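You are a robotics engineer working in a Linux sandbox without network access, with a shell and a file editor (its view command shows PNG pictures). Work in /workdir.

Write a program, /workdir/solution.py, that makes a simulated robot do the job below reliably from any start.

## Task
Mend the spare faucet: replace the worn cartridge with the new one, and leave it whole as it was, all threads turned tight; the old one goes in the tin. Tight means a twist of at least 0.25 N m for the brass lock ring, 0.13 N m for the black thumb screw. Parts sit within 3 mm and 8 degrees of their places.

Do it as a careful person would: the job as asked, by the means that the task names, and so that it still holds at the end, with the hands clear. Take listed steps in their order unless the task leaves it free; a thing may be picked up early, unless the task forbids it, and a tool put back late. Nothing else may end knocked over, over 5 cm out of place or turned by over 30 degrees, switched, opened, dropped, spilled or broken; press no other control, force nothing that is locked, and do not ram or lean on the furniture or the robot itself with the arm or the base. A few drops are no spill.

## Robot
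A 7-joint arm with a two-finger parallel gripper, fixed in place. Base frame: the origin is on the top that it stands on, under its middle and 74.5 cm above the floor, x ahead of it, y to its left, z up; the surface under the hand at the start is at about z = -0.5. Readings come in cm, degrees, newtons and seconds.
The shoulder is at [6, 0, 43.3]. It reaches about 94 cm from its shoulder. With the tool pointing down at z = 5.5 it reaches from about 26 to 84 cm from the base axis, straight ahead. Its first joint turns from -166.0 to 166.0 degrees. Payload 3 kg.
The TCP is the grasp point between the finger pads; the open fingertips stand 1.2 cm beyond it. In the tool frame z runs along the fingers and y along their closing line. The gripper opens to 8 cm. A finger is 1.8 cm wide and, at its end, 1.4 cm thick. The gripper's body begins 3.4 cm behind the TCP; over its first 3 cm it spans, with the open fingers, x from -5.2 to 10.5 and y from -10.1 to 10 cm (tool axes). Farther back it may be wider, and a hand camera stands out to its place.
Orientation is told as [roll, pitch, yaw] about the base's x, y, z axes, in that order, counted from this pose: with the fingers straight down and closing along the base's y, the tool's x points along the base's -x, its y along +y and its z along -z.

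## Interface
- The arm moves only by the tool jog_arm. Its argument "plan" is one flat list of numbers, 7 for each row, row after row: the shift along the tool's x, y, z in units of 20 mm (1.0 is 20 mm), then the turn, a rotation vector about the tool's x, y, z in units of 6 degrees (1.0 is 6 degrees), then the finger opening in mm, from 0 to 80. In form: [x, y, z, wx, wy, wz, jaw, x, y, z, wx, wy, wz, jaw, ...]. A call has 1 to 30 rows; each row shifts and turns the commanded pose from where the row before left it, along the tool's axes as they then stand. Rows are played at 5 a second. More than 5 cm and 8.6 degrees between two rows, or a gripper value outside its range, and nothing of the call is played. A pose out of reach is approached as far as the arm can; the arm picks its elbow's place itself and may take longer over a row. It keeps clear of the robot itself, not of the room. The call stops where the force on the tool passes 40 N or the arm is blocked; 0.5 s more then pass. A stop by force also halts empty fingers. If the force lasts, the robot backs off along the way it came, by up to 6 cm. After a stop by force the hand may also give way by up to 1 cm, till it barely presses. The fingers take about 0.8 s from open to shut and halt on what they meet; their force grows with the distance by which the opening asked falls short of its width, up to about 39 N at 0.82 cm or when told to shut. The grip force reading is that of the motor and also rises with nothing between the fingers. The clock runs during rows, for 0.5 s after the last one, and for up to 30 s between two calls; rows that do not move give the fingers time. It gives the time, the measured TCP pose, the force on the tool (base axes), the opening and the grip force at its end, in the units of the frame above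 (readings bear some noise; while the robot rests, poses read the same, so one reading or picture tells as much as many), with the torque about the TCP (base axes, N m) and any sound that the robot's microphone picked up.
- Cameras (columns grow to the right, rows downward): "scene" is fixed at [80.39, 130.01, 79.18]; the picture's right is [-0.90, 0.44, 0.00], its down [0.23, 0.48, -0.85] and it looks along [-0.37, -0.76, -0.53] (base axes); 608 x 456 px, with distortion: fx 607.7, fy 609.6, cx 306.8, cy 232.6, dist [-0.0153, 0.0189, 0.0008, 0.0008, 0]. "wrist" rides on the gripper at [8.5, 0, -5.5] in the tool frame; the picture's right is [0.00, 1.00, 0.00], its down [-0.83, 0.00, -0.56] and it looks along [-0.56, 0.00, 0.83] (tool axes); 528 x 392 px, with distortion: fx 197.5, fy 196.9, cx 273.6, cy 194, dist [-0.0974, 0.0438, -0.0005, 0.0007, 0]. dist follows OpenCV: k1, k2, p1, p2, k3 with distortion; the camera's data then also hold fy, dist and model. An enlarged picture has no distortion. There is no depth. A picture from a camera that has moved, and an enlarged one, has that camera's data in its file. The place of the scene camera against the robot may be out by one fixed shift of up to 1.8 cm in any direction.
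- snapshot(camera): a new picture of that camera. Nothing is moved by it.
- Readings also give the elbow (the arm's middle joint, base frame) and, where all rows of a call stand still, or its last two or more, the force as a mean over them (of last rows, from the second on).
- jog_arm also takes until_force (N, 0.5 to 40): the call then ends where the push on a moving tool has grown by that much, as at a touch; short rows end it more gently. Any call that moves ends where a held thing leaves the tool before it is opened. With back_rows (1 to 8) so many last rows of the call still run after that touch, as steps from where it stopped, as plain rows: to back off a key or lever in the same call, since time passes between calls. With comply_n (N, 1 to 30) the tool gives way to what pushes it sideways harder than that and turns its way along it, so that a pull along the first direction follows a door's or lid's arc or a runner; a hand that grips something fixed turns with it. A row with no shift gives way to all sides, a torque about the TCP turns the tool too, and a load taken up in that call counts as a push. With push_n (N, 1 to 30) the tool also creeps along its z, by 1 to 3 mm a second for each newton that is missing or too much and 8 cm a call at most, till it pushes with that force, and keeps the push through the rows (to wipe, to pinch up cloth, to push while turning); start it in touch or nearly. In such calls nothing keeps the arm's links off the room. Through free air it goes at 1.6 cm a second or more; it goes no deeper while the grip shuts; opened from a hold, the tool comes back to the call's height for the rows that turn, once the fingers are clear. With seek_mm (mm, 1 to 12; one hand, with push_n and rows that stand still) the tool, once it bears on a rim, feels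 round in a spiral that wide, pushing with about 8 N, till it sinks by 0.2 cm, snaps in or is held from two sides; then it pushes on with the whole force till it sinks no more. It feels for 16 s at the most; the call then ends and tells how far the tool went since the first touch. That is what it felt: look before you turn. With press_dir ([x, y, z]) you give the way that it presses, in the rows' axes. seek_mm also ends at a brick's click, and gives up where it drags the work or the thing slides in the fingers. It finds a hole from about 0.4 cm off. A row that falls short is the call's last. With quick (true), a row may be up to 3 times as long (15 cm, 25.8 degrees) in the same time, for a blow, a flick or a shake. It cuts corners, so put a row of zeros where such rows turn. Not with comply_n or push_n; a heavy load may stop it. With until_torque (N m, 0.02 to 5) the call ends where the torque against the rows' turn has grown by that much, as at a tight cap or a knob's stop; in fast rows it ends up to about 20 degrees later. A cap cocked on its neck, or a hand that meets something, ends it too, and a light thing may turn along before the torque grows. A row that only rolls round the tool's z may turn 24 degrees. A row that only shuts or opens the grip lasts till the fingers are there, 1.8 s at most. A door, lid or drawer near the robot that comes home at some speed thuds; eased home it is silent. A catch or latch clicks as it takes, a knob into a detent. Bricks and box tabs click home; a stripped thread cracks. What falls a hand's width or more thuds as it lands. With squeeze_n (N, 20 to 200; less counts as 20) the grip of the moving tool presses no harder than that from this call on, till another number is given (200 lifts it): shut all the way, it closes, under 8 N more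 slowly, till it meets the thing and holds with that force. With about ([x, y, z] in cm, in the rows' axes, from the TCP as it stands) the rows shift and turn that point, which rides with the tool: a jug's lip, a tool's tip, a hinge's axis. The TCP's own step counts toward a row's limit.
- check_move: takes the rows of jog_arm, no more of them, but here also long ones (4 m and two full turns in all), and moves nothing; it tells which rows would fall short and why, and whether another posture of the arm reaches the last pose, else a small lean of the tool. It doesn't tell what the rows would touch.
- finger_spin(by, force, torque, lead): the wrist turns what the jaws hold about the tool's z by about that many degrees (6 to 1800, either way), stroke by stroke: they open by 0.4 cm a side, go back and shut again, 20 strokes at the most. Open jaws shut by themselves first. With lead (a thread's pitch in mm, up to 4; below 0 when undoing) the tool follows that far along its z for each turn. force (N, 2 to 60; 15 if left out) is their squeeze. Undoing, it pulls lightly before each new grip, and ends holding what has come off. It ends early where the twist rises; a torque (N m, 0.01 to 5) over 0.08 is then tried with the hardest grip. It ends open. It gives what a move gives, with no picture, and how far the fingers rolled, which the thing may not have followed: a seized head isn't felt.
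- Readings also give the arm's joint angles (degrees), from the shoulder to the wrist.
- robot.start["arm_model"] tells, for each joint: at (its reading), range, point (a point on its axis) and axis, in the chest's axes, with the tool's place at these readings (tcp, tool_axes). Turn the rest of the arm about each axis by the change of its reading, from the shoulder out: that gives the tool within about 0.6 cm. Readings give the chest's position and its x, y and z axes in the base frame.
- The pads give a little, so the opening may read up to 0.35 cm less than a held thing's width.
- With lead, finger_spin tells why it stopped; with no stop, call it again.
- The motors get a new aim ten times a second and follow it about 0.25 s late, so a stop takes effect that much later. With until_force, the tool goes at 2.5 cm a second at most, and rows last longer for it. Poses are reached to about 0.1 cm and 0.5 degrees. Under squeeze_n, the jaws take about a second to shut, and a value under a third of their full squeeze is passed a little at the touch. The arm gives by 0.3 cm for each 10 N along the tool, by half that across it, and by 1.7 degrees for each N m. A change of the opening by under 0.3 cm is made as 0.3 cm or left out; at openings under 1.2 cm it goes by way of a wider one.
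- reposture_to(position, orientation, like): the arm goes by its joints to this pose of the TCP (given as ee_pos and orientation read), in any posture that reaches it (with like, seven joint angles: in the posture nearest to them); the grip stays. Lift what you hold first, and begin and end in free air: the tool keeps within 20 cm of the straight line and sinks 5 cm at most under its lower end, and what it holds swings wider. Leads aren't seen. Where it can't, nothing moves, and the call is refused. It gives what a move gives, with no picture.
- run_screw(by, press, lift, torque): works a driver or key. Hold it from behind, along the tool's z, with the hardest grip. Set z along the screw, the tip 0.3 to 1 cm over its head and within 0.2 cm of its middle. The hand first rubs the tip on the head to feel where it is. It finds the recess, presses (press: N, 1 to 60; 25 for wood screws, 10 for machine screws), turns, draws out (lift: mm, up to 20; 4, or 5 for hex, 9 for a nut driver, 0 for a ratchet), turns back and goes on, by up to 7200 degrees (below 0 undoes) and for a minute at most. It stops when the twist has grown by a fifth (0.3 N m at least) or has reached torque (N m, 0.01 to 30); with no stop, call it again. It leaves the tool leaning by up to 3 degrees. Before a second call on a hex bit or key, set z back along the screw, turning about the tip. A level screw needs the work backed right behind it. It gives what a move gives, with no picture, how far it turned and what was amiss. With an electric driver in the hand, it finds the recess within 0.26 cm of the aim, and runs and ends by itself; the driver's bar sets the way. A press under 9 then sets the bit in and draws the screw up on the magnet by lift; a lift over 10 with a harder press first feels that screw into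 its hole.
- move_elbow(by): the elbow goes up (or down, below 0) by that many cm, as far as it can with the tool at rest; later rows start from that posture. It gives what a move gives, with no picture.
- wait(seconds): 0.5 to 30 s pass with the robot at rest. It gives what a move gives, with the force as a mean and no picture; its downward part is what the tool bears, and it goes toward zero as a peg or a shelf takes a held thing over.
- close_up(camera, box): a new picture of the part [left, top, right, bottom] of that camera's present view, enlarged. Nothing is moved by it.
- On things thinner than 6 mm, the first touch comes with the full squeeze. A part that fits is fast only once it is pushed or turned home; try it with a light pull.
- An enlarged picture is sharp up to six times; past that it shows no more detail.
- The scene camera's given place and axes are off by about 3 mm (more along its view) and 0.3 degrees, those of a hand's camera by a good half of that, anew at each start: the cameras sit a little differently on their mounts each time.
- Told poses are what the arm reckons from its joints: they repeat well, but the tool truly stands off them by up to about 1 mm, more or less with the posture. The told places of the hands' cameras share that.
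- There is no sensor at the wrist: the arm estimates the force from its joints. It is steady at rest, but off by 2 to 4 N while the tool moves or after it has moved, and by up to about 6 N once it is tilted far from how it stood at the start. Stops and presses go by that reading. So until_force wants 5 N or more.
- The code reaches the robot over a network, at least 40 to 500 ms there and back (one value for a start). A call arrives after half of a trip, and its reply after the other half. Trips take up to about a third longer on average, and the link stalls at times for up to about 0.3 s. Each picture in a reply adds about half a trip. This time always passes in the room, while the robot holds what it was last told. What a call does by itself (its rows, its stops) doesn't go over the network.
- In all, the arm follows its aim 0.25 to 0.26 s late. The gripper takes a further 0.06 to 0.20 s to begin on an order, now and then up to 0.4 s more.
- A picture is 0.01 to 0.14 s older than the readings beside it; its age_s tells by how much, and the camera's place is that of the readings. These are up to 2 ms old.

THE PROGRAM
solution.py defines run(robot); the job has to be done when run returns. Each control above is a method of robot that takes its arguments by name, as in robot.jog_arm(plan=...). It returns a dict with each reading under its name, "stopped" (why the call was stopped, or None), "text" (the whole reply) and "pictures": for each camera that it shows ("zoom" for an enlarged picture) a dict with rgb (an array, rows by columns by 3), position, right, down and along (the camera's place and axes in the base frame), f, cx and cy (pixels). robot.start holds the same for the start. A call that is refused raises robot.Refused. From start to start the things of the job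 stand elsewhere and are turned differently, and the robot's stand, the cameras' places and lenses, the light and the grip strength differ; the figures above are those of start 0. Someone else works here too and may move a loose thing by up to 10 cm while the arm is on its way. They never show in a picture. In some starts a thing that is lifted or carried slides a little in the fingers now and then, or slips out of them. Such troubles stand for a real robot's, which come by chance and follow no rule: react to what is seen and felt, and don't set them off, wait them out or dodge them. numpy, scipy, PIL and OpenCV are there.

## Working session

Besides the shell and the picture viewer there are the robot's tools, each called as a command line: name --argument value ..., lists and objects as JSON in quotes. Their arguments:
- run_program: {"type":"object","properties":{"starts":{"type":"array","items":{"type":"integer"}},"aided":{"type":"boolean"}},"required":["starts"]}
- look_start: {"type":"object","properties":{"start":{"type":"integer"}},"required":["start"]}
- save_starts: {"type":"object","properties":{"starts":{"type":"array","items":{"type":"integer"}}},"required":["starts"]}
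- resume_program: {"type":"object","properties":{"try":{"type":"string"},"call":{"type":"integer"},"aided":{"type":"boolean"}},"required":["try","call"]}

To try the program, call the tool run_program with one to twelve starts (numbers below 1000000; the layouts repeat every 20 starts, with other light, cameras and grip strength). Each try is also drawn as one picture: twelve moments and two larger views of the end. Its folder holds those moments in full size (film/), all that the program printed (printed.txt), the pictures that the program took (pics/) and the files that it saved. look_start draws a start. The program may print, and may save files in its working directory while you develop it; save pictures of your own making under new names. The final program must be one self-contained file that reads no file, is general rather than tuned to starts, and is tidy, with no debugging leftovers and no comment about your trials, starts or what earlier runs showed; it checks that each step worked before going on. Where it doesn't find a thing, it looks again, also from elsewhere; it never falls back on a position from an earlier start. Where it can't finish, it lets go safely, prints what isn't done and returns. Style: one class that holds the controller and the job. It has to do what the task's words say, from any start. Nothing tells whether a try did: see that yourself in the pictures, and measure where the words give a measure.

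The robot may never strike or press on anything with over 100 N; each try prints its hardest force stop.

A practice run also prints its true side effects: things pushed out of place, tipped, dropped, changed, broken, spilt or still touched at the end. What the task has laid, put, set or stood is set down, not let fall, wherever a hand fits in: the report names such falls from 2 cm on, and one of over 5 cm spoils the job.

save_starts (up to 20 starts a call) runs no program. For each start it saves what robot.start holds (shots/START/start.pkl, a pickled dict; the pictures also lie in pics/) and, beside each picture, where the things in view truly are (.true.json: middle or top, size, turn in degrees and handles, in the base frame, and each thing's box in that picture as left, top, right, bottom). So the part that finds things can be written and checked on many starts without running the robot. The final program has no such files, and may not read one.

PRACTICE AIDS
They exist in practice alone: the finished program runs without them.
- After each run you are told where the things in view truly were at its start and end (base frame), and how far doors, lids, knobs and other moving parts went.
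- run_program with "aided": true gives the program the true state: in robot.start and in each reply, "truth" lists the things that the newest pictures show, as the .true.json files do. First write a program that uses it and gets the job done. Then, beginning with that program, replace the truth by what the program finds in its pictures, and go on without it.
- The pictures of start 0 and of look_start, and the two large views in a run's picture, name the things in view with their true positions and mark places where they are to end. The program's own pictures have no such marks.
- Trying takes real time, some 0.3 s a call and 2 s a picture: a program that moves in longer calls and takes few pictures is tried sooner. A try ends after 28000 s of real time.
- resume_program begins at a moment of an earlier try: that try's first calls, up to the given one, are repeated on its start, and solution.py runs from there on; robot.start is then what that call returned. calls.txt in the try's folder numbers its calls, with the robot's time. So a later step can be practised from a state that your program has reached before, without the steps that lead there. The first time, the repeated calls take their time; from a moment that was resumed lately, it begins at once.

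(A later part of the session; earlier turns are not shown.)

```bash
cd /workdir; cp dev/main_079.py solution.py; wc -l dev/main.py; sed -n 1,420p dev/main.py
```

```text
1390 dev/main.py
"""Mends the spare faucet: strips it, puts the worn cartridge in the tin and rebuilds it round the new one.

Lengths are in cm and angles in degrees; poses are 4 x 4 matrices. Things are modelled as convex solids,
which are matched to the edges and colours of wrist pictures and kept clear of in moves.
"""
from contextlib import suppress
from itertools import product
from types import SimpleNamespace

import cv2
import numpy as np
from numpy.linalg import inv, norm
from scipy import ndimage
from scipy.spatial.transform import Rotation

# Kinds of marks on a solid: two kinds of edge, then the colours of faces. EVEN is like its surroundings.
CREASE, OUTLINE, PLAIN, BLACK, WHITE, TAN, BRASS, BLUE, RED, CHROME, GREEN, EVEN = range(12)

# Per part, at the nominal size: what carries it and how high; how far above that seat it first meets
# its counterpart, and how far above it is clear; its width and the height of the fingertips in a grip;
# the turns between equal grips and between equal seats; the fingertips' opening, height and force in
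# a press on its top.
PARTS = {name: SimpleNamespace(**dict(zip(
    ('carrier', 'seat', 'entry', 'clear', 'width', 'tips', 'grips', 'seats', 'straddle', 'top', 'push'), row)))
    for name, row in {
        'worn': ('faucet', 6.20, 3.3, 5.1, 0.94, 5.50, 90, 90, 2.8, 4.08, 8),
        'new': ('faucet', 6.20, 3.3, 5.1, 0.94, 5.50, 90, 90, 2.8, 4.08, 8),
        'ring': ('faucet', 9.14, 1.3, 5.4, 4.48, 0.40, 10, 20, 2.8, 1.72, 8),
        'dome': ('faucet', 8.94, 2.0, 5.6, 5.11, 0.55, 10, 20, 2.4, 2.81, 26),
        'lever': ('faucet', 11.93, 1.5, 2.7, 3.62, 0.40, 360, 360, 2.8, 2.02, 10),
        'screw': ('lever', 0.73, 1.3, 2.7, 1.99, 1.50, 20, 20, 0.6, 2.38, 8)}.items()}

# Per part: the tilts at which it may be left on the board, best first; from those below 90 it rights itself.
TILTS = {'worn': (0, 8, 90), 'ring': (0, 15, 30, 45, 90, 105, 180), 'lever': (0, 15, 30, 45, 58, 62, 66, 180),
         'new': (0, 8, 90), 'dome': (0, 15, 30, 45, 90, 105, 180), 'screw': (90, 105, 180)}

# Per round part: the heights at which it can be gripped from any side, best first, with its widths there.
GIRTHS = {'worn': [(5.3, 2.3), (3.0, 3.3), (1.3, 3.3)], 'ring': [(0.55, 4.48)], 'screw': [(1.8, 1.99)],
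          'new': [(5.3, 2.3), (3.0, 3.3), (1.3, 3.3)], 'dome': [(1.0, 5.11)]}

# Per thread: its pitch and its length in turns; the twist that counts as tight and the twist not to pass.
THREADS = {'ring': SimpleNamespace(pitch=0.15, turns=3.2, tight=0.3, ample=0.42),
           'screw': SimpleNamespace(pitch=0.07, turns=4.3, tight=0.15, ample=0.35)}
FASTENERS = {'lever': 'screw', 'ring': 'ring'}
RUNNING_TWIST = 0.3  # N m; much more would turn the whole faucet

TIP = 1.2           # from the TCP to the fingertips
PLAY = 1.3          # how much wider than a part the fingers open
GIVE = 0.03         # of the arm along the tool, for each newton
FIRM_PUSH = 36      # newtons; a little under the arm's own stop
BOARD_THICKNESS = 0.85
TIN_RIM, TIN_FLOOR = 2.7, 0.4
FAIR_MATCH, GOOD_MATCH, SURE_MATCH = 0.33, 0.38, 0.48
SHOULDER = np.array([6.0, 0.0])
FINGERS_DOWN = np.diag([-1.0, 1.0, -1.0, 1.0])
GRID = np.stack(np.meshgrid(np.arange(-40, 100, 0.5), np.arange(-100, 100, 0.5)), -1)


# ---------------------------------------------------------------- poses

def shift(x=0.0, y=0.0, z=0.0):
    pose = np.eye(4)
    pose[:3, 3] = x, y, z
    return pose


def turn(x=0.0, y=0.0, z=0.0):
    pose = np.eye(4)
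    pose[:3, :3] = cv2.Rodrigues(np.radians([x, y, z]))[0]
    return pose


def nudge(by):
    return shift(*by[:3]) @ turn(*by[3:6])


def scaling(factor):
    return np.diag([factor, factor, factor, 1.0])


def apply(pose, points):
    return points @ np.swapaxes(pose[..., :3, :3], -1, -2) + pose[..., None, :3, 3]


def unit(vectors):
    return vectors / np.maximum(norm(vectors, axis=-1, keepdims=True), 1e-9)


def rotvec(pose):
    return Rotation.from_matrix(pose[:3, :3]).as_rotvec(degrees=True)


def heading(pose):
    return np.degrees(np.arctan2(pose[1, 0] - pose[0, 1], pose[0, 0] + pose[1, 1]))


def spacing(first, second):
    """Horizontal distance between two poses."""
    return norm(first[:2, 3] - second[:2, 3])


def tilt(pose):
    return np.degrees(np.arccos(np.clip(pose[2, 2], -1, 1)))


def radius(pose):
    return norm(pose[:2, 3] - SHOULDER)


def outward(pose):
    return unit(pose[:2, 3] - SHOULDER)


def within_radii(pose, least, most):
    """The pose, shifted toward or away from the shoulder until it lies between two radii."""
    return shift(*outward(pose) * (np.clip(radius(pose), least, most) - radius(pose))) @ pose


def within_reach(pose):
    return within_radii(pose, np.interp(pose[2, 3], [7, 12, 17], [25, 29, 31]), 78)


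def easy_heading(pose):
    """The tool's heading at which the last joint is in the middle of its range."""
    return np.degrees(np.arctan2(*outward(pose)[::-1])) + 45


def wrist_turn(pose):
    return (heading(pose @ FINGERS_DOWN) - easy_heading(pose) + 180) % 360 - 180


def strain(pose):
    """The cost of a tool pose to the wrist, which bends little toward the base; infinite beyond the arm's range."""
    x, y = outward(pose)
    bend = 1.3 * (radius(pose) - 44) + 1.2 * pose[2, 3] - 86 * pose[:2, 2] @ [x, y]
    cramp = 90 * abs(pose[:2, 2] @ [-y, x]) - bend
    stretch = radius(pose) - 28 * pose[:2, 2] @ [x, y]
    if pose[2, 2] > -0.3 or abs(pose[2, 1]) > 0.75 or cramp > 32 or stretch > 81 or abs(wrist_turn(pose)) > 150:
        return np.inf
    return (wrist_turn(pose) / 70) ** 2 + 10 * abs(pose[2, 1]) + max(0, cramp - 12) / 3 + 2 * max(0, stretch - 76)


def over(pose, height, wrist):
    """A tool pose with the fingers down, at some height over a pose."""
    place = shift(*pose[:2, 3], pose[2, 3] + height)
    return place @ turn(z=easy_heading(place) + wrist) @ FINGERS_DOWN


def between(start, goal, step, angle=8.0):
    """Tool poses along a straight line, turning the way round that the wrist allows."""
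    first, last = (easy_heading(pose) + wrist_turn(pose) for pose in (start, goal))
    lean = rotvec(inv(start) @ turn(z=first - last) @ goal)
    way = goal[:3, 3] - start[:3, 3]
    count = int(max(norm(way) / step, (norm(lean) + abs(last - first)) / angle)) + 1
    poses = []
    for share in np.arange(1, count + 1) / count:
        poses.append(turn(z=share * (last - first)) @ start @ turn(*share * lean))
        poses[-1][:3, 3] = start[:3, 3] + share * way
    return poses


# ---------------------------------------------------------------- solids

def loft(lower, upper, side=PLAIN, cap=PLAIN, sole=PLAIN):
    """The convex solid between two outlines: its face planes, and marks on its edges and coloured faces.

    A mark is a row of position, direction, the normals of the faces on either side, and kind.
    """
    lower, upper = np.array(lower, float), np.array(upper, float)
    along = np.roll(lower, -1, 0) - lower
    walls = unit(np.cross(along, upper - lower))
    axis = np.tile(unit(np.cross(along[0], along[1])), (len(walls), 1))
    marks = []

    def strew(starts, ends, lefts, rights, kind, pitch):
        for start, end, left, right in zip(starts, ends, lefts, rights):
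            count = max(1, round(norm(end - start) / pitch))
            for share in (np.arange(count) + 0.5) / count:
                marks.append([*(start + share * (end - start)), *unit(end - start), *left, *right, kind])

    for rim, facing in ((lower, -axis), (upper, axis)):
        strew(rim, np.roll(rim, -1, 0), walls, facing, CREASE, 0.3)
    strew(lower, upper, walls, np.roll(walls, 1, 0), CREASE if len(walls) == 4 else OUTLINE, 0.3)
    few = slice(None, None, 1 if len(walls) == 4 else 2)
    if side != PLAIN:
        feet, heads = ((rim + np.roll(rim, -1, 0))[few] / 2 for rim in (lower, upper))
        strew(feet, heads, walls[few], walls[few], side, 0.6)
    for rim, facing, colour in ((lower, -axis, sole), (upper, axis, cap)):
        if colour != PLAIN:
            inner = 0.8 * rim[few] + 0.2 * rim.mean(0)
            strew(inner, np.roll(inner, -1, 0), facing, facing, colour, 0.6)
    normals = np.vstack([walls, -axis[0], axis[0]])
    offsets = (normals * np.vstack([lower, lower[0], upper[0]])).sum(1)
    return SimpleNamespace(normals=normals, offsets=offsets, marks=np.array(marks))


def rod(z0, z1, r0, r1=None, **colours):
    angles = np.linspace(0, 2 * np.pi, max(12, round(20 * r0)), endpoint=False)
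    return loft(*([(r * np.cos(a), r * np.sin(a), z) for a in angles] for z, r in ((z0, r0), (z1, r1 or r0))),
                **colours)


def box(x0, x1, y0, y1, z0, z1, rise=0.0, **colours):
    return loft(*([(x0, y0, z), (x1, y0, z + rise), (x1, y1, z + rise), (x0, y1, z)] for z in (z0, z1)), **colours)


def moved(solids, pose):
    """Solids carried to a pose, which may also scale them."""
    size = norm(pose[:3, 0])
    rotation = pose[:3, :3].T / size
    carried = []
    for solid in solids:
        normals = solid.normals @ rotation
        directions = (solid.marks[:, 3:12].reshape(-1, 3) @ rotation).reshape(-1, 9)
        carried.append(SimpleNamespace(normals=normals, offsets=solid.offsets * size + normals @ pose[:3, 3],
                                       marks=np.c_[apply(pose, solid.marks[:, :3]), directions, solid.marks[:, 12]]))
    return carried


def skin(solids, stride=1):
    return np.vstack([solid.marks[::stride, :3] for solid in solids])


def distance(points, solids):
    """A lower bound of the distance from each set of points to the solids."""
    return np.min([(points @ solid.normals.T - solid.offsets).max(-1).min(-1) for solid in solids], 0)


def faucet_solids(scale):
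    """The shapes of the faucet and its parts, each standing on its origin; spout and handle point along x."""
    def cartridge(foot, shell):
        return [rod(0.64, 1.92, 1.65, side=foot), rod(1.92, 4.14, 1.65, side=shell, cap=shell),
                rod(4.14, 5.49, 1.15, side=shell, cap=shell), box(-0.46, 0.46, -0.46, 0.46, 5.49, 7.21, side=BRASS),
                rod(7.01, 7.21, 0.225), box(-0.1, 0.1, -0.1, 0.1, 0, 0.1)]

    shapes = {
        'faucet': [box(-5.2, 5.2, -5.71, 5.71, 0, 1.28, cap=BLACK), rod(1.28, 1.6, 2.83), rod(1.6, 8.96, 2.57),
                   rod(8.96, 10.07, 1.87, side=BRASS), box(2.2, 11.22, -1.24, 1.24, 4.85, 5.1, 1.55, cap=CHROME)],
        'worn': cartridge(PLAIN, TAN),
        'new': cartridge(BLUE, WHITE),
        'ring': [rod(0, 1.82, 2.16, side=BRASS, cap=BRASS, sole=BRASS), rod(1.3, 1.82, 1.22), rod(0, 0.5, 2.0)],
        'dome': [rod(0, 2.03, 2.57, side=CHROME, sole=CHROME), rod(2.03, 2.84, 2.57, 1.62, side=CHROME),
                 rod(2.3, 2.84, 1.29), rod(0, 0.5, 2.35)],
        'lever': [rod(0.06, 1.87, 1.81, side=CHROME, sole=CHROME), rod(1.87, 2.02, 1.81, 1.71, cap=CHROME),
                  box(1.5, 8.3, -0.91, 0.91, 1.43, 1.82, 0.77, cap=CHROME, sole=CHROME),
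                  box(7.23, 7.81, 0.16, 0.74, 2.28, 2.48, 0.065, cap=BLUE),
                  box(7.23, 7.81, -0.74, -0.16, 2.28, 2.48, 0.065, cap=RED), box(-0.5, 0.5, -0.5, 0.5, 0.06, 0.5)],
        'screw': [rod(0, 1.33, 0.17), rod(1.33, 2.17, 1.03, side=BLACK, sole=BLACK),
                  rod(2.17, 2.33, 1.03, 0.89, cap=BLACK)]}
    return {name: moved(solids, scaling(scale)) for name, solids in shapes.items()}


def attitudes(name):
    """Rotations, about 30 degrees apart, that cover the ways in which a part can lie."""
    if name == 'lever':
        return [turn(z=yaw) @ turn(x=roll) for yaw, roll in product(range(0, 360, 30), repeat=2)]
    return [turn(z=yaw) @ turn(y=pitch) for pitch in range(0, 181, 30)
            for yaw in range(0, 360, {0: 120, 30: 45, 150: 45, 180: 120}.get(pitch, 30))]


def resting(solids, attitude):
    """The pose of a shape that lies in some attitude on a level top, centred on the origin."""
    points = apply(attitude, skin(solids))
    return shift(*-(points.min(0) + points.max(0))[:2] / 2, -points[:, 2].min()) @ attitude


def top_grasps(name, scale):
    """Tool poses for gripping a part from its top, in its own frame, their costs and the part's width there."""
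    part = PARTS[name]
    goals, costs = [], []
    for lean in (0, 10, -10, 20, -20, 30, -30, 38, -38, 45, -45, 52, -52):
        tips = part.tips * scale + (0.2 if name == 'screw' else 0.9) * abs(np.sin(np.radians(lean)))
        for skew in (0, 25, -25) if name == 'lever' else (0,):
            for yaw in range(skew, 360 + skew, part.grips):
                goals.append(shift(z=tips) @ turn(z=yaw) @ turn(y=lean) @ shift(z=TIP) @ FINGERS_DOWN)
                costs.append(abs(lean) / 5 + abs(skew) / 8)
    return goals, costs, part.width * scale


def spare_grasps(name, scale, solids, pose):
    """Sets of the same for shifting a part however it lies: across its axis, or the lever first by its handle."""
    holds = [(shift(z=height * scale), width, range(0, 360, 15)) for height, width in GIRTHS.get(name, ())]
    if name == 'lever':
        roll, width = (90, 0.39) if abs(pose[2, 1]) > 0.7 else (0, 2.0)
        holds = [(shift(7 * scale, 0, 2.25 * scale) @ turn(x=roll), width, (0, 180)),
                 (shift(z=scale), PARTS[name].width, (0, 30, 150, 180, 210, 330))]
    ground, tips = apply(pose, skin(solids))[:, 2].min() + 0.15, np.array([[-0.9, 0, TIP], [0.9, 0, TIP]])
    for hold, width, yaws in holds:
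        goals, costs = [], []
        for yaw, lean in product(yaws, range(0, 360, 5)):
            goal = hold @ turn(z=yaw) @ turn(y=lean) @ shift(z=TIP / 2) @ FINGERS_DOWN
            goals.append(shift(*pose[2, :3] * max(ground - apply(pose @ goal, tips)[:, 2].min(), 0)) @ goal)
            costs.append(50 * goal[2, 2] + (25 * goal[0, 2] if name == 'lever' else -15 * goal[2, 0]))
        yield goals, costs, width * scale


PALM = [box(-3.2, 3.2, -10.2, 10.2, -16, -3.4), box(-5.3, 0, -2.5, 2.5, -11, -4.2), box(0, 10, -1, 1, -11, -6),
        *moved([box(-1.3, 1.3, -2.2, 2.2, -3, 0)], shift(8.5, 0, -5.5) @ turn(y=-34)), box(-5, 5, -5, 5, -33, -10)]
PALM_IN_VIEW = [box(-2, 2, -10.2, 10.2, -11, -3.65)]
FINGER = [box(-0.9, 0.9, 0, 1.4, -1, TIP), box(-1, 1, 0.6, 3, -3.4, -1)]
STAND = [box(-21, 14.7, -14.7, 21.2, -2, 10.2), box(-10, 15, -10, 10, 10, 52)]


def finger_solids(opening):
    return moved(FINGER, shift(y=opening / 2)) + moved(FINGER, turn(z=180) @ shift(y=opening / 2))


# ---------------------------------------------------------------- pictures

def camera_pose(picture):
    return np.vstack([np.transpose([picture[key] for key in ('right', 'down', 'along', 'position')]), [0, 0, 0, 1]])


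def colour_maps(rgb):
    hue, saturation, value = cv2.split(cv2.cvtColor(rgb, cv2.COLOR_RGB2HSV))
    green = (hue > 85) & (hue < 185) & (saturation > 0.08) & (value > 0.06)
    dark = False
    if green.any():
        dark = value < 0.36 * np.percentile(value[green], 75)
        green &= saturation > 0.45 * np.percentile(saturation[green], 75)
    maps = np.zeros((EVEN + 1, *hue.shape), bool)
    maps[BLACK] = (value < 0.45) & (saturation * value < 0.08) & (dark | ~green)
    maps[WHITE] = (value > 0.2) & (saturation < 0.3) & ~green
    maps[TAN] = (hue > 15) & (hue < 80) & (saturation > np.where(value > 0.7, 0.08, 0.3))
    maps[BRASS] = maps[TAN] & (saturation > 0.3)
    maps[BLUE] = (hue > 190) & (hue < 240) & (saturation > 0.35)
    maps[RED] = ((hue > 335) | (hue < 18)) & (saturation > 0.3) & (saturation * value > 0.08)
    maps[CHROME], maps[GREEN] = ~green & ~(maps[BRASS] & (saturation > 0.45)), green
    maps[EVEN] = norm(rgb - cv2.medianBlur(np.uint8(255 * rgb), 31) / 255, axis=-1) < 0.12
    return maps


def edge_strength(slopes, across):
    """How clearly, from 0 to 1, the picture changes in the given directions and not along them."""
    x, y = across[..., :1], across[..., 1:]
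    strength = norm(slopes[0] * x + slopes[1] * y, axis=-1) - 1.5 * norm(slopes[1] * x - slopes[0] * y, axis=-1)
    return np.maximum(strength, 0) / (np.maximum(strength, 0) + 0.012)


def edge_distances(slopes):
    """For eight directions, the distance from each pixel to the nearest edge across that direction."""
    rows, columns = np.indices(slopes[0].shape[:2], np.float32)
    maps = []
    for angle in np.arange(8) * np.pi / 8:
        x, y = across = np.float32([np.cos(angle), np.sin(angle)])
        strength = edge_strength(slopes, across)
        beside = np.maximum(cv2.remap(strength, columns + x, rows + y, cv2.INTER_LINEAR),
                            cv2.remap(strength, columns - x, rows - y, cv2.INTER_LINEAR))
        maps.append(cv2.distanceTransform(np.uint8((strength < beside) | (strength < 0.4)), cv2.DIST_L2, 3))
    return np.minimum(maps, 999)


def tint_of(grey_pixels):
    grey = np.median(np.float32(grey_pixels).reshape(-1, 3), 0) + 1
    return grey / grey.mean()


def study(picture, mount_error, tint, screens):
    """An undistorted picture as a view: its camera, edges and colours, and the solids that hide things in it."""
    rgb = cv2.GaussianBlur(np.float32(picture['rgb']) / 255, (0, 0), 0.9)
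    slopes = [cv2.Sobel(np.sqrt(rgb + 0.03), cv2.CV_32F, *order) / 8 for order in ((1, 0), (0, 1))]
    return SimpleNamespace(camera=camera_pose(picture) @ mount_error, focal=picture['f'],
                           centre=np.array([picture['cx'], picture['cy']]), size=np.array(rgb.shape[1::-1]),
                           slopes=slopes, distances=edge_distances(slopes), screens=screens,
                           colours=colour_maps(np.minimum(rgb / tint, 1 / tint.max())))


def project(view, points):
    return points[..., :2] / np.maximum(points[..., 2:], 0.1) * view.focal + view.centre


def pixel_indices(view, points):
    """Rows and columns of points in the camera's frame, and which of them lie within the picture."""
    pixels = project(view, points).round().astype(int)
    within = ((pixels >= 0) & (pixels < view.size)).all(-1)
    return pixels[..., 1] * within, pixels[..., 0] * within, within


def hidden(points, eye, solids):
    """Which points the solids hide from the eye."""
    found = np.zeros(len(points), bool)
    for solid in solids:
        outside = points @ solid.normals.T - solid.offsets + 0.03
        leaving = (eye - points) @ solid.normals.T
        crossing = -outside / np.where(leaving == 0, 1e-9, leaving)
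        found |= np.where(leaving < 0, crossing, 0).max(1) < np.where(leaving >= 0, crossing, 1).min(1)
    return found


def facing(view, solids, pose, most=2000):
    """Marks of a shape on the side that the camera sees; glossy faces that do not look up mirror the board."""
    eye = (inv(pose) @ view.camera)[:3, 3]
    marks = np.vstack([solid.marks for solid in solids])
    left, right = ((unit(eye - marks[:, :3]) * marks[:, i:i + 3]).sum(1) > 0.25 * (marks[:, 12] > OUTLINE)
                   for i in (6, 9))
    marks = marks[np.where(marks[:, 12] == OUTLINE, left ^ right, left | right)]
    mirrors = np.isin(marks[:, 12], (BLACK, CHROME)) & (marks[:, 6:9] @ pose[2, :3] < 0.5)
    if (marks[~mirrors, 12] > OUTLINE).sum() > 3:
        marks = marks[~mirrors]
    marks = marks[::len(marks) // most + 1]
    return marks[~hidden(marks[:, :3], eye, solids)]


def visible(view, solids, pose, most=2000):
    marks = facing(view, solids, pose, most)
    return marks[~hidden(apply(pose, marks[:, :3]), view.camera[:3, 3], view.screens)]


def trace(view, pose, marks):
    """Pixels of marks, the directions across their edges, and which lie within the picture."""
    seen = inv(view.camera) @ pose
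    pixels = project(view, apply(seen, marks[:, :3]))
    along = unit(project(view, apply(seen, marks[:, :3] + 0.01 * marks[:, 3:6])) - pixels)
    return pixels, along[:, ::-1] * [1, -1], ((pixels > 2) & (pixels < view.size - 3)).all(1)


def nearest_edges(view, pixels, across, spread):
    """How far across each mark the likeliest edge lies, and how well it fits."""
    steps = np.arange(-2.5 * spread - 2, 2.5 * spread + 2, 0.5)
    probes = np.float32(pixels[:, None] + steps[:, None] * across[:, None])
```

```bash
cd /workdir; sed -n 420,900p dev/main.py
```

```text
    probes = np.float32(pixels[:, None] + steps[:, None] * across[:, None])
    slopes = [cv2.remap(slope, probes, None, cv2.INTER_CUBIC) for slope in view.slopes]
    strength = edge_strength(slopes, across[:, None])
    weights = strength * (strength == ndimage.maximum_filter1d(strength, 5)) * np.exp(-0.5 * (steps / spread) ** 2)
    return weights ** 3 @ steps / ((weights ** 3).sum(1) + 1e-9), weights.max(1)


def rough_match(view, poses, marks, blur):
    """Quick scores of many poses of a shape, whose edges may be off by some pixels."""
    kinds = marks[:, 12].astype(int)
    across = trace(view, poses[0], marks)[1]
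    ways = np.round(np.arctan2(across[:, 1], across[:, 0]) * 8 / np.pi).astype(int) % 8
    rows, columns, within = pixel_indices(view, apply(inv(view.camera) @ poses, marks[:, :3]))

    def mean(values, chosen):
        return np.where(within, values, 0.4)[:, chosen].sum(1) / max(chosen.sum(), 1)

    edges = mean(np.exp(-0.5 * (view.distances[ways, rows, columns] / blur) ** 2), kinds <= OUTLINE)
    return edges * (0.3 + 0.7 * mean(view.colours[kinds, rows, columns], kinds > OUTLINE))


def match(view, solids, pose):
    """How well, from 0 to 1, the edges and colours of a view agree with a shape at a pose."""
    marks = visible(view, solids, pose)
    kinds = marks[:, 12].astype(int)
    pixels, across, within = trace(view, pose, marks)
    edge, face = within & (kinds <= OUTLINE), within & (kinds > OUTLINE)
    if edge.sum() < 15 or not face.any() or within.mean() < 0.5:
        return 0.0
    columns, rows = pixels[face].round().astype(int).T
    weights = nearest_edges(view, pixels[edge], across[edge], 1.5)[1]
    exposure = min(1.4 * len(marks) / len(facing(view, solids, pose)), 1)
    return exposure * weights.sum() / (len(weights) + 5) * (0.3 + 0.7 * view.colours[kinds[face], rows, columns].mean())


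def polish(sights, place, found, slack, spreads):
    """Improve the parameters of the pose place(view, parameters) by drawing marks onto edges in some views."""
    for spread in spreads:
        rows, gaps = [np.diag(1 / slack)], [-found / slack]
        for view, marks in sights:
            pixels, across, within = trace(view, place(view, found), marks)
            edge = within & (marks[:, 12] <= OUTLINE)
            if edge.any():
                offsets, weights = nearest_edges(view, pixels[edge], across[edge], spread)
                weights = np.sqrt(weights) / (1.5 * spread)
                poses = inv(view.camera) @ [place(view, found + step) for step in 1e-4 * np.eye(len(slack))]
                motion = project(view, apply(poses, marks[edge, :3])) - pixels[edge]
                rows.append(((motion * across[edge]).sum(-1) * 1e4 * weights).T)
                gaps.append(offsets * weights)
        found = found + np.linalg.lstsq(np.vstack(rows), np.concatenate(gaps), rcond=None)[0]
    return found


def shortlist(views, solids, guesses, scatter, pivot, blur):
    """Of many random poses near some guesses, those that roughly fit best: score, pivot, nudge and the rest."""
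    draws = np.random.default_rng(0).uniform(-1, 1, (min(4000, 100000 // len(guesses)), 6)) * scatter
    draws[0] = 0
    nudges = np.array([nudge(draw) for draw in draws])
    found = []
    for guess in guesses:
        outer = shift(*apply(guess, skin(solids)).mean(0)) if pivot is None else pivot
        inner = inv(outer) @ guess
        scores = sum(rough_match(view, outer @ nudges @ inner, facing(view, solids, guess, 1500 // blur), blur)
                     for view in views)
        found += [(scores[i], outer, draws[i], inner) for i in np.argsort(-scores)[:23 // len(guesses) + 1]]
    return sorted(found, key=lambda entry: -entry[0])


def locate(views, solids, guesses, scatter, pivot=None):
    """The best score and pose of a shape near some guesses; the worst of several views counts half.

    scatter tells how far it may be shifted along and turned about the axes of the pivot; without a
    pivot, these are the base's axes through the shape's middle.
    """
    scatter = slack = np.maximum(scatter, 1e-3)
    for count, blur in ((24, 10), (10, 5)) if len(guesses) > 1 else ():
        best = shortlist(views, solids, guesses, scatter, pivot, blur)[:count]
        guesses, scatter = [outer @ nudge(by) @ inner for _, outer, by, inner in best], 0.45 * scatter
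    found = shortlist(views, solids, guesses, scatter, pivot, 3)
    for count, spreads in ((24, (5, 4, 3, 2, 1.5)), (3, (2, 1.5, 1.5, 1.5))):
        best, found = sorted(found, key=lambda entry: -entry[0])[:count], []
        for _, outer, by, inner in best:
            sights = [(view, visible(view, solids, outer @ nudge(by) @ inner)) for view in views]
            by = polish(sights, lambda _, by: outer @ nudge(by) @ inner, by, slack / 2, spreads)
            scores = sorted(match(view, solids, outer @ nudge(by) @ inner) for view in views)
            found.append((np.mean(scores + scores[1:]), outer, by, inner))
    score, outer, by, inner = max(found, key=lambda entry: entry[0])
    return score, outer @ nudge(by) @ inner


def locate_loose(views, name, solids, guesses, scatter):
    """The same for a part that may lie any way: upright if that fits as well, a round one with its y axis level."""
    score, pose = locate(views, solids, guesses, scatter)
    middle = shift(*skin(solids).mean(0))
    upright = shift(*(pose @ middle)[:3, 3]) @ turn(z=heading(pose)) @ inv(middle)
    rival = locate(views, solids, [upright], [0.5, 0.5, 1, 0, 0, 10])
    if tilt(pose) > 30 and name != 'lever':
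        pose = pose @ turn(z=np.degrees(np.arctan2(-pose[2, 1], -pose[2, 0])))
    return rival if rival[0] > 0.94 * score else (score, pose)


def chart(view, height):
    """For each colour, a map of the grid at some height: 1 where the view shows it, -1 another, 0 nothing."""
    points = np.insert(GRID.reshape(-1, 2), 2, height, 1)
    rows, columns, shown = pixel_indices(view, apply(inv(view.camera), points))
    shown[shown] = ~hidden(points[shown], view.camera[:3, 3], view.screens)
    return (shown * (2 * view.colours[:, rows, columns] - 1)).reshape(-1, *GRID.shape[:2])


def cell(pose):
    """The row and column of the grid under a pose."""
    return tuple(np.int32((pose[:2, 3] - GRID[0, 0]) / (GRID[1, 1] - GRID[0, 0]))[::-1])


def patches(mask):
    """The grid points of each connected patch of a map, largest first, without specks and threads."""
    labels, count = ndimage.label(ndimage.binary_opening(mask, np.ones((2, 2))))
    return sorted((GRID[labels == label + 1] for label in range(count)), key=len, reverse=True)


def rectangle(points, height):
    """The pose, with x along the short side, and the half sizes of the least rectangle round some points."""
    centre, sizes, angle = cv2.minAreaRect(np.float32(points))
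    return shift(*centre, height) @ turn(z=angle + 90 * (sizes[0] > sizes[1])), np.sort(sizes) / 2


def inside(points, frame, half_sizes):
    """Which level points lie in a rectangle."""
    return (abs((points - frame[:2, 3]) @ frame[:2, :2]) < half_sizes).all(-1)


class FaucetMender:
    """The arm's controller, its knowledge of where things are, and the job."""

    def __init__(self, robot):
        self.robot = robot
        self.troubles = RuntimeError, LookupError, robot.Refused
        self.setbacks, self.dice = 0, np.random.default_rng(0)
        self.state = self.tool = None
        self.read(robot.start)
        self.aim, self.opening = self.tool, 8.0
        self.lens = robot.start['pictures']['wrist']
        self.mount, self.mount_error = inv(self.tool) @ camera_pose(self.lens), np.eye(4)
        self.view, self.tints = None, []
        self.floor, self.scale, self.solids = 0.4, 1.0, faucet_solids(1.0)
        self.furniture = list(STAND)
        self.board, self.board_size, self.tin_size = np.eye(4), np.full(2, np.inf), np.zeros(2)
        # Each thing's carrier and its pose on that; chains of carriers end in 'room', 'hand' or 'lost'.
        self.places = {name: (part.carrier, shift(z=part.seat)) for name, part in PARTS.items()}
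        self.places.update({name: ('lost', np.eye(4)) for name in ('faucet', 'tin', 'new')})
        self.threaded = set(THREADS)

    # ------------------------------------------------------------ where things are

    def chain(self, name):
        """A thing and all that carry it."""
        return [name, *self.chain(self.places[name][0])] if name in self.places else [name]

    def pose(self, name):
        if name not in self.places:
            return self.tool if name == 'hand' else np.eye(4)
        carrier, relative = self.places[name]
        return self.pose(carrier) @ relative

    def note(self, name, carrier, pose=None):
        self.places[name] = carrier, inv(self.pose(carrier)) @ (self.pose(name) if pose is None else pose)

    def held(self):
        return next((name for name, (carrier, _) in self.places.items() if carrier == 'hand'), None)

    def seat(self, name):
        return self.pose(PARTS[name].carrier) @ shift(z=PARTS[name].seat * self.scale)

    def height(self, name):
        """How far a part stands above its seat."""
        return self.pose(name)[2, 3] - self.seat(name)[2, 3]

    def shape(self, name, without=()):
        """The solids of a thing and of what it carries, in its own frame."""
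        solids = list(self.solids.get(name, []))
        for load, (carrier, relative) in self.places.items():
            if carrier == name and load not in without:
                solids += moved(self.shape(load, without), relative)
        return solids

    def on_board(self, points, margin=0.0):
        return inside(points, self.board, self.board_size - margin)

    def in_tin(self, point):
        return inside(point, self.pose('tin'), self.tin_size - 1)

    def lies_in_tin(self, name):
        return self.in_tin(apply(self.pose(name), skin(self.solids[name])).mean(0)[:2])

    def fence(self, name):
        """Keep out of where the leaflet may be: it leans back from behind the board, and behind a thing lying there."""
        rear = apply(inv(self.board) @ self.pose(name), skin(self.solids[name]))[:, 0].min()
        foot = self.board @ shift(np.clip(rear - 0.5 * self.setbacks, *-self.board_size[0] - [10, 1.8]))
        self.furniture = STAND + moved([box(-10, 0, -40, 40, -5, 32)], foot @ turn(y=-29))

    # ------------------------------------------------------------ moving

    def read(self, reply):
        self.state = reply
        self.tool = shift(*reply['ee_pos'])
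        self.tool[:3, :3] = Rotation.from_euler('xyz', reply['orientation'], degrees=True).as_matrix()
        self.tool = self.tool @ FINGERS_DOWN

    def rows(self, poses):
        steps = [inv(start) @ goal for start, goal in zip([self.aim, *poses], poses)]
        return [float(value) for step in steps for value in (*step[:3, 3] / 2, *rotvec(step) / 6, 10 * self.opening)]

    def tuck_elbow(self):
        """Raise the elbow where it has swung far out beside the board, toward the wall or the camera's post."""
        if abs((self.state['elbow'] - self.board[:3, 3]) @ self.board[:3, 0]) > 24 and self.board_size[0] < np.inf:
            with suppress(self.robot.Refused):
                self.read(self.robot.move_elbow(by=5))

    def play(self, poses, **options):
        """Lead the commanded pose through some poses; False where a touch or twist ends the move early."""
        leaning = max(pose[2, 2] for pose in [self.aim, *poses]) > -0.99
        count = (10 if options else 5) if leaning else 30  # a lean may swing the elbow out within a few rows
        for first in range(0, len(poses), count):
            chunk = poses[first:first + count]
            self.tuck_elbow()
            self.read(self.robot.jog_arm(plan=self.rows(chunk), **options))
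            reason = self.state['stopped'] or ('out of reach' if 'out of reach' in self.state['text'] else '')
            if "row's line" in reason:
                way = unit((chunk[-1] - self.aim)[:3, 3])
                self.aim = shift(*way * (way @ (self.tool - self.aim)[:3, 3])) @ self.aim
                return False
            self.aim = self.tool if reason or 'seek_mm' in options else chunk[-1]
            if self.held() and ('left the tool' in reason or self.state['width'] < 0.15):
                self.note(self.held(), 'lost')
                raise RuntimeError('a part slipped out of the fingers')
            if 'torque grew' in reason or 'passed its limit' in reason and 'until_force' in options:
                return False
            if reason and 'seek_mm' not in options:
                raise RuntimeError(reason)
        return True

    def go(self, goal, speed=10.0, force=None):
        return self.play(between(self.aim, goal, speed / 5), **({'until_force': force} if force else {}))

    def steer(self, goal, speed, force):
        """Go to a goal, making up for how far the tool now stands off its commanded pose."""
        return self.go(goal @ inv(self.tool) @ self.aim, speed, force)

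    def rise(self, by, speed=8.0, force=None):
        return self.go(shift(z=by) @ self.aim, speed, force)

    def roll(self, angle, speed=75.0, **options):
        """Turn about the tool's axis; positive is clockwise from above."""
        count = int(np.ceil(5 * abs(angle) / speed))
        return self.play([self.aim @ turn(z=angle * (i + 1) / count) for i in range(count)], **options)

    def fingers(self, opening, squeeze=200):
        self.opening = min(opening, 8.0)
        self.play([self.aim], squeeze_n=squeeze)

    def headroom(self, points):
        """The least height of some points over the board, the tin's floor or the bench."""
        ground = TIN_FLOOR * self.in_tin(points[:, :2]) - BOARD_THICKNESS * ~self.on_board(points[:, :2], -0.5)
        return (points[:, 2] - self.floor - ground).min()

    def clearance(self, poses, target=None):
        """The hand's least gap to anything, at each pose; the fingers and their load may touch the target."""
        fingers = finger_solids(self.opening or self.state['width'] + PLAY)
        loads = [solid.marks[:, :3] for solid in self.shape('hand')]
        front = fingers + [box(*np.c_[load.min(0), load.max(0)].ravel()) for load in loads]
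        hand, palm, tips = skin(PALM + front, 4), skin(PALM, 3), skin(fingers)
        things = [(skin(solids, 5), side) for solids, side in
                  ((self.shape('room'), PALM), (self.shape('room', [target]), front)) if solids]
        return np.array([min(distance(apply(pose, hand), self.furniture),
                             self.headroom(apply(pose, palm)), 3 * self.headroom(apply(pose, tips)) + 0.5,
                             *(distance(apply(inv(pose), thing), side) for thing, side in things)) for pose in poses])

    def roomiest(self, poses, target):
        """The first of some tool poses that has ample room, or else the one with the most."""
        return poses[self.clearance(poses, target).clip(max=1).argmax()]

    def reachable(self, stops):
        poses = []
        for start, goal in zip([self.aim, *stops], stops):
            poses += between(start, goal, 30, 60)
        return 'fall short' not in self.robot.check_move(plan=self.rows(poses))['text']

    def route(self, goal, then):
        """The lowest clear way up, across and down to a goal, if the arm can follow it and go on from there."""
        ends = self.clearance([self.aim, goal]) - 0.2
        needs = min(1.0, ends[0]), min(1.8, *ends), min(1.0, ends[1])
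        lowest = max(self.aim[2, 3], goal[2, 3])
        if max(self.aim[2, 2], goal[2, 2]) > -0.96:  # low and near the base, a change of lean turns the wrist over
            lowest = max(lowest, 55 - max(31, min(radius(self.aim), radius(goal))))
        refusals = 0
        for height, slant in product(np.arange(lowest, max(lowest + 1, 30), 2), (0, 0.5, 1)):
            stops = [within_reach(shift(*np.r_[slant * end[:2, 2] / end[2, 2], 1] * (height - end[2, 3])) @ end)
                     for end in (self.aim, goal)] + [goal]
            if all(self.clearance(between(start, end, 1.5)).min() > need
                   for start, end, need in zip([self.aim, *stops], stops, needs)):
                if self.reachable([*stops, *then]):
                    return stops
                refusals += 1
                if refusals == 4:
                    break
        return None

    def reposture(self, pose, like):
        orientation = Rotation.from_matrix((pose @ FINGERS_DOWN)[:3, :3]).as_euler('xyz', degrees=True)
        with suppress(self.robot.Refused):
            self.read(self.robot.reposture_to(position=pose[:3, 3].tolist(), orientation=orientation.tolist(),
                                              like=[float(angle) for angle in like]))
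            self.aim = pose

    def centre_elbow(self):
        """Bring the elbow back where it has wandered sideways, in steps so small that the tool hardly stirs."""
        before = np.inf
        while 18 < abs(self.state['joint angles'][2]) < before - 2 and self.clearance([self.aim])[0] > 1:
            joints = self.state['joint angles']
            before = abs(joints[2])
            self.reposture(self.aim, joints + np.clip(joints[2], -20, 20) * np.array([1, 0, -1, 0, 0, 0, 0]))

    def travel(self, goal, then=()):
        """Go through free air to a goal; False, without a move, where there is no way."""
        stops = self.route(goal, then)
        if stops is None:
            return False
        self.play([*between(self.aim, stops[0], 2.5), stops[0], *between(*stops[:2], 2.5)])
        self.centre_elbow()
        if not self.go(goal, 2.5, 10):
            raise RuntimeError('something is in the way')
        drift = inv(self.aim) @ self.tool
        self.aim = self.aim @ nudge(0.25 * np.r_[drift[:3, 3], rotvec(drift)])
        return True

    def approach(self, goals, costs, lift, target=None):
        """Hover over the best of some tool poses that is clear and within reach; tell which it is."""
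        costs = costs + self.dice.uniform(0, self.setbacks, len(goals)) + [strain(goal) for goal in goals]
        usable = [i for i in np.argsort(costs)[:500] if costs[i] < np.inf]
        gaps = dict(zip(usable, self.clearance([goals[i] for i in usable], target)))
        for i in sorted((i for i in usable if gaps[i] > 0.3), key=lambda i: costs[i] + 3 * max(0, 1.6 - gaps[i]))[:16]:
            hovers = [shift(z=lift) @ goals[i]] + ([] if self.held() else [goals[i] @ shift(z=-lift)])
            if self.travel(self.roomiest(hovers, target), [shift(z=-0.5) @ goals[i]]):
                return i
        raise LookupError('no clear way within reach')

    # ------------------------------------------------------------ looking

    def look(self, points=None, margin=0.0, sought=None):
        """Take a new wrist view, enlarged round some points or whole; the grey palm in it gives the light's tint."""
        size = np.array(self.lens['rgb'].shape[1::-1])
        middle = half = size / 2
        if points is not None:
            seen = apply(inv(self.tool @ self.mount), points)
            depths = np.maximum(seen[:, 2:], 3)
            rays = np.clip(seen[:, :2] / depths, -1.6, 1.6)
            bend = np.polyval([*self.lens['dist'][1::-1], 1], (rays ** 2).sum(1, keepdims=True))
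            pixels = rays * bend * self.lens['f'] + [self.lens['cx'], self.lens['cy']]
            border = margin * self.lens['f'] / depths
            low, high = np.clip([(pixels - border).min(0), (pixels + border).max(0)], 0, size)
            half = size / 2 * max(*(high - low) / size, 1 / 6)
            middle = np.clip((low + high) / 2, half, size - half)
        frame = [int(round(value)) for value in (*middle - half, *middle + half)]
        picture = self.robot.close_up(camera='wrist', box=frame)['pictures']['zoom']
        if points is None:
            self.tints.append(tint_of(picture['rgb'][-15:]))
        hand = moved(PALM_IN_VIEW + finger_solids(self.state['width']) + self.shape('hand', [sought]), self.tool)
        backdrop = self.furniture if self.setbacks < 2 else STAND  # a part may have rolled toward the leaflet
        self.view = study(picture, self.mount_error, np.median(self.tints, 0),
                          hand + self.shape('room', [sought, 'tin']) + backdrop)
        return self.view

    def look_for(self, name, guesses, scatter):
        return self.look(apply(np.array(guesses), skin(self.shape(name), 5)).reshape(-1, 3), 1 + scatter[0], name)

    def see(self, name, scatter, guesses=None):
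        """Look for a thing near its known pose or some guesses; note its pose if it is there."""
        guesses, carrier = guesses or [self.pose(name)], self.places[name][0]
        score, pose = locate([self.look_for(name, guesses, scatter)], self.shape(name), guesses, scatter,
                             self.tool if carrier == 'hand' else None)
        if score > FAIR_MATCH:
            self.note(name, 'room' if carrier == 'lost' else carrier, pose)
        return score > FAIR_MATCH

    def see_standing(self, name):
        """Look for a thing that should stand or lie where it was."""
        return self.see(name, [1.2, 1.2, 0, 0, 0, {'ring': 0, 'dome': 0, 'faucet': 12}.get(name, 25)])

    def see_held(self):
        """Measure how the held part sits in the fingers, where it may have slid."""
        name = self.held()
        spin = 12 if name == 'lever' else 1
        return self.see(name, [0.4, 0.05, 0.5, 1, 7, spin]) or self.see(name, [0.8, 0.1, 1, 2, 25, 2 * spin])

    def lookouts(self, name):
        """Places to look down on: where a thing was last, then the rest of the board."""
        return [self.pose(name), *(self.board @ shift(y=side * self.board_size[1]) for side in (0, 1, -1))]

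    def circle(self, place):
        """Bring the camera to three sides in turn, over the point of the board that is nearest to a place."""
        local = np.clip((inv(self.board) @ place)[:2, 3], 9 - self.board_size, self.board_size - 9)
        for wrist in sorted((-115, 0, 115), reverse=bool(wrist_turn(self.aim) > 0)):
            yield self.travel(over(within_radii(self.board @ shift(*local), 38, 70), 27, wrist))

    def oddities(self):
        """A map: -1 where a new view shows the board, the bench, the faucet's plate or the tin, 1 anything else."""
        maps = chart(self.look(), self.floor + 1.5)
        usual = ((maps[GREEN] > 0) | ndimage.binary_dilation(maps[RED] > 0, np.ones((3, 3)))
                 | (maps[BLACK] > 0) & inside(GRID, self.pose('faucet'), 6.5)
                 | (maps[EVEN] > 0) & ~self.on_board(GRID, 2))
        return abs(maps[GREEN]) * np.where(usual, -1, 1)

    def hunches(self, name, was_loose):
        """Where a part may be, as carrier, guesses and scatter: where it lay, over its seat, or at an odd patch."""
        part, solids = PARTS[name], self.solids[name]
        if was_loose:
            yield 'room', [self.pose(name)], [1.5, 1.5, 0.3, 5, 5, 25]
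        if 'room' in self.chain(part.carrier):
            perches = [self.seat(name) @ shift(z=height + 1) @ attitude @ shift(z=-1) for attitude in attitudes(name)
                       for height in np.arange(0.5, part.clear, 1.5) if tilt(attitude) < 65]
            if name == 'lever':  # its handle may have dropped onto the spout
                perches += [self.seat(name) @ shift(x, 0, 1.5) @ turn(y=pitch) for x in (0, 1) for pitch in (50, 75)]
            yield part.carrier, perches, [0.8, 0.8, 0.9, 16, 16, 16]
        rests = [resting(solids, attitude) for attitude in attitudes(name)]
        for lookout in self.lookouts(name):
            odd = ndimage.binary_closing(sum(self.oddities() for _ in self.circle(lookout)) > 0, np.ones((3, 3)))
            sites = [rectangle(patch, self.floor + 0.2) for patch in patches(odd) if 5 < len(patch) < 400]
            sites = [site for site in sites if self.on_board(site[0][:2, 3], -15) and 22 < radius(site[0]) < 82]
            sites.sort(key=lambda site: spacing(site[0], lookout) - 40 * self.on_board(site[0][:2, 3]))
            for site, half_sizes in sites[:5]:
                span = max(1.5, abs(half_sizes[1] - np.ptp(skin(solids), axis=0).max() / 2))
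                yield 'room', site @ rests, [span, span, 1.1, 16, 16, 16]

    def search(self, name):
        """Find a part however it lies, by close views from three sides."""
        was_loose, bore_screw = self.places[name][0] == 'room', self.places['screw'][0] == name
        self.note(name, 'lost')
        if bore_screw:
            self.note('screw', 'lost')
        finds = []
        for carrier, guesses, scatter in self.hunches(name, was_loose):
            views = [self.look_for(name, guesses, scatter) for _ in self.circle(np.mean(guesses, 0))]
            score, pose = locate_loose(views, name, self.solids[name], guesses, scatter)
            if carrier == 'room' or apply(inv(self.seat(name)) @ pose, skin(self.solids[name][:1]))[:, 2].min() > -0.5:
                finds.append((score, pose, carrier))
                if score > SURE_MATCH:
                    break
        score, pose, carrier = max(finds, key=lambda find: find[0], default=(0, None, None))
        if score < GOOD_MATCH:
            raise RuntimeError(f'the {name} part is nowhere to be seen')
        gap = self.headroom(apply(pose, skin(self.solids[name])))
        self.note(name, carrier, shift(z=-gap) @ pose if gap < 0.9 else pose)
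        if bore_screw:
            with suppress(RuntimeError):
                self.search('screw')

    def see_faucet(self):
        """Find the faucet at a large black patch on the board, which is its plate."""
        plates = patches(self.on_board(GRID, 1.2) & (chart(self.look(), self.floor + 1)[BLACK] > 0))
        scatter = [4, 4, 0.7 if 'lost' in self.chain('faucet') else 0, 0, 0, 16]
        turns = [turn(z=yaw) for yaw in range(0, 360, 30)]
        return any(self.see('faucet', scatter, list(shift(*plate.mean(0), self.floor) @ turns)) for plate in plates[:2])

    def see_tin(self):
        """Find the tin as the large red patch on the board."""
        view = self.look()
        rim, foot = (chart(view, self.floor + height)[RED] for height in (TIN_RIM, TIN_FLOOR))
        for patch in patches((rim > 0) & (foot >= 0) & self.on_board(GRID, -6))[:1]:
            frame, half_sizes = rectangle(patch, self.floor)
            if 3.2 < half_sizes[0] and half_sizes[1] < 8:
                x, y = self.tin_size = half_sizes
                self.solids['tin'] = [box(-x, x, -y, y, 0, TIN_RIM)]
                self.note('tin', 'room', frame)
                return True
        return False

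    def find(self, name):
        """Find anything anew, looking from one place after another."""
        if name in PARTS:
            return self.search(name)
        glance = self.see_tin if name == 'tin' else self.see_faucet
```

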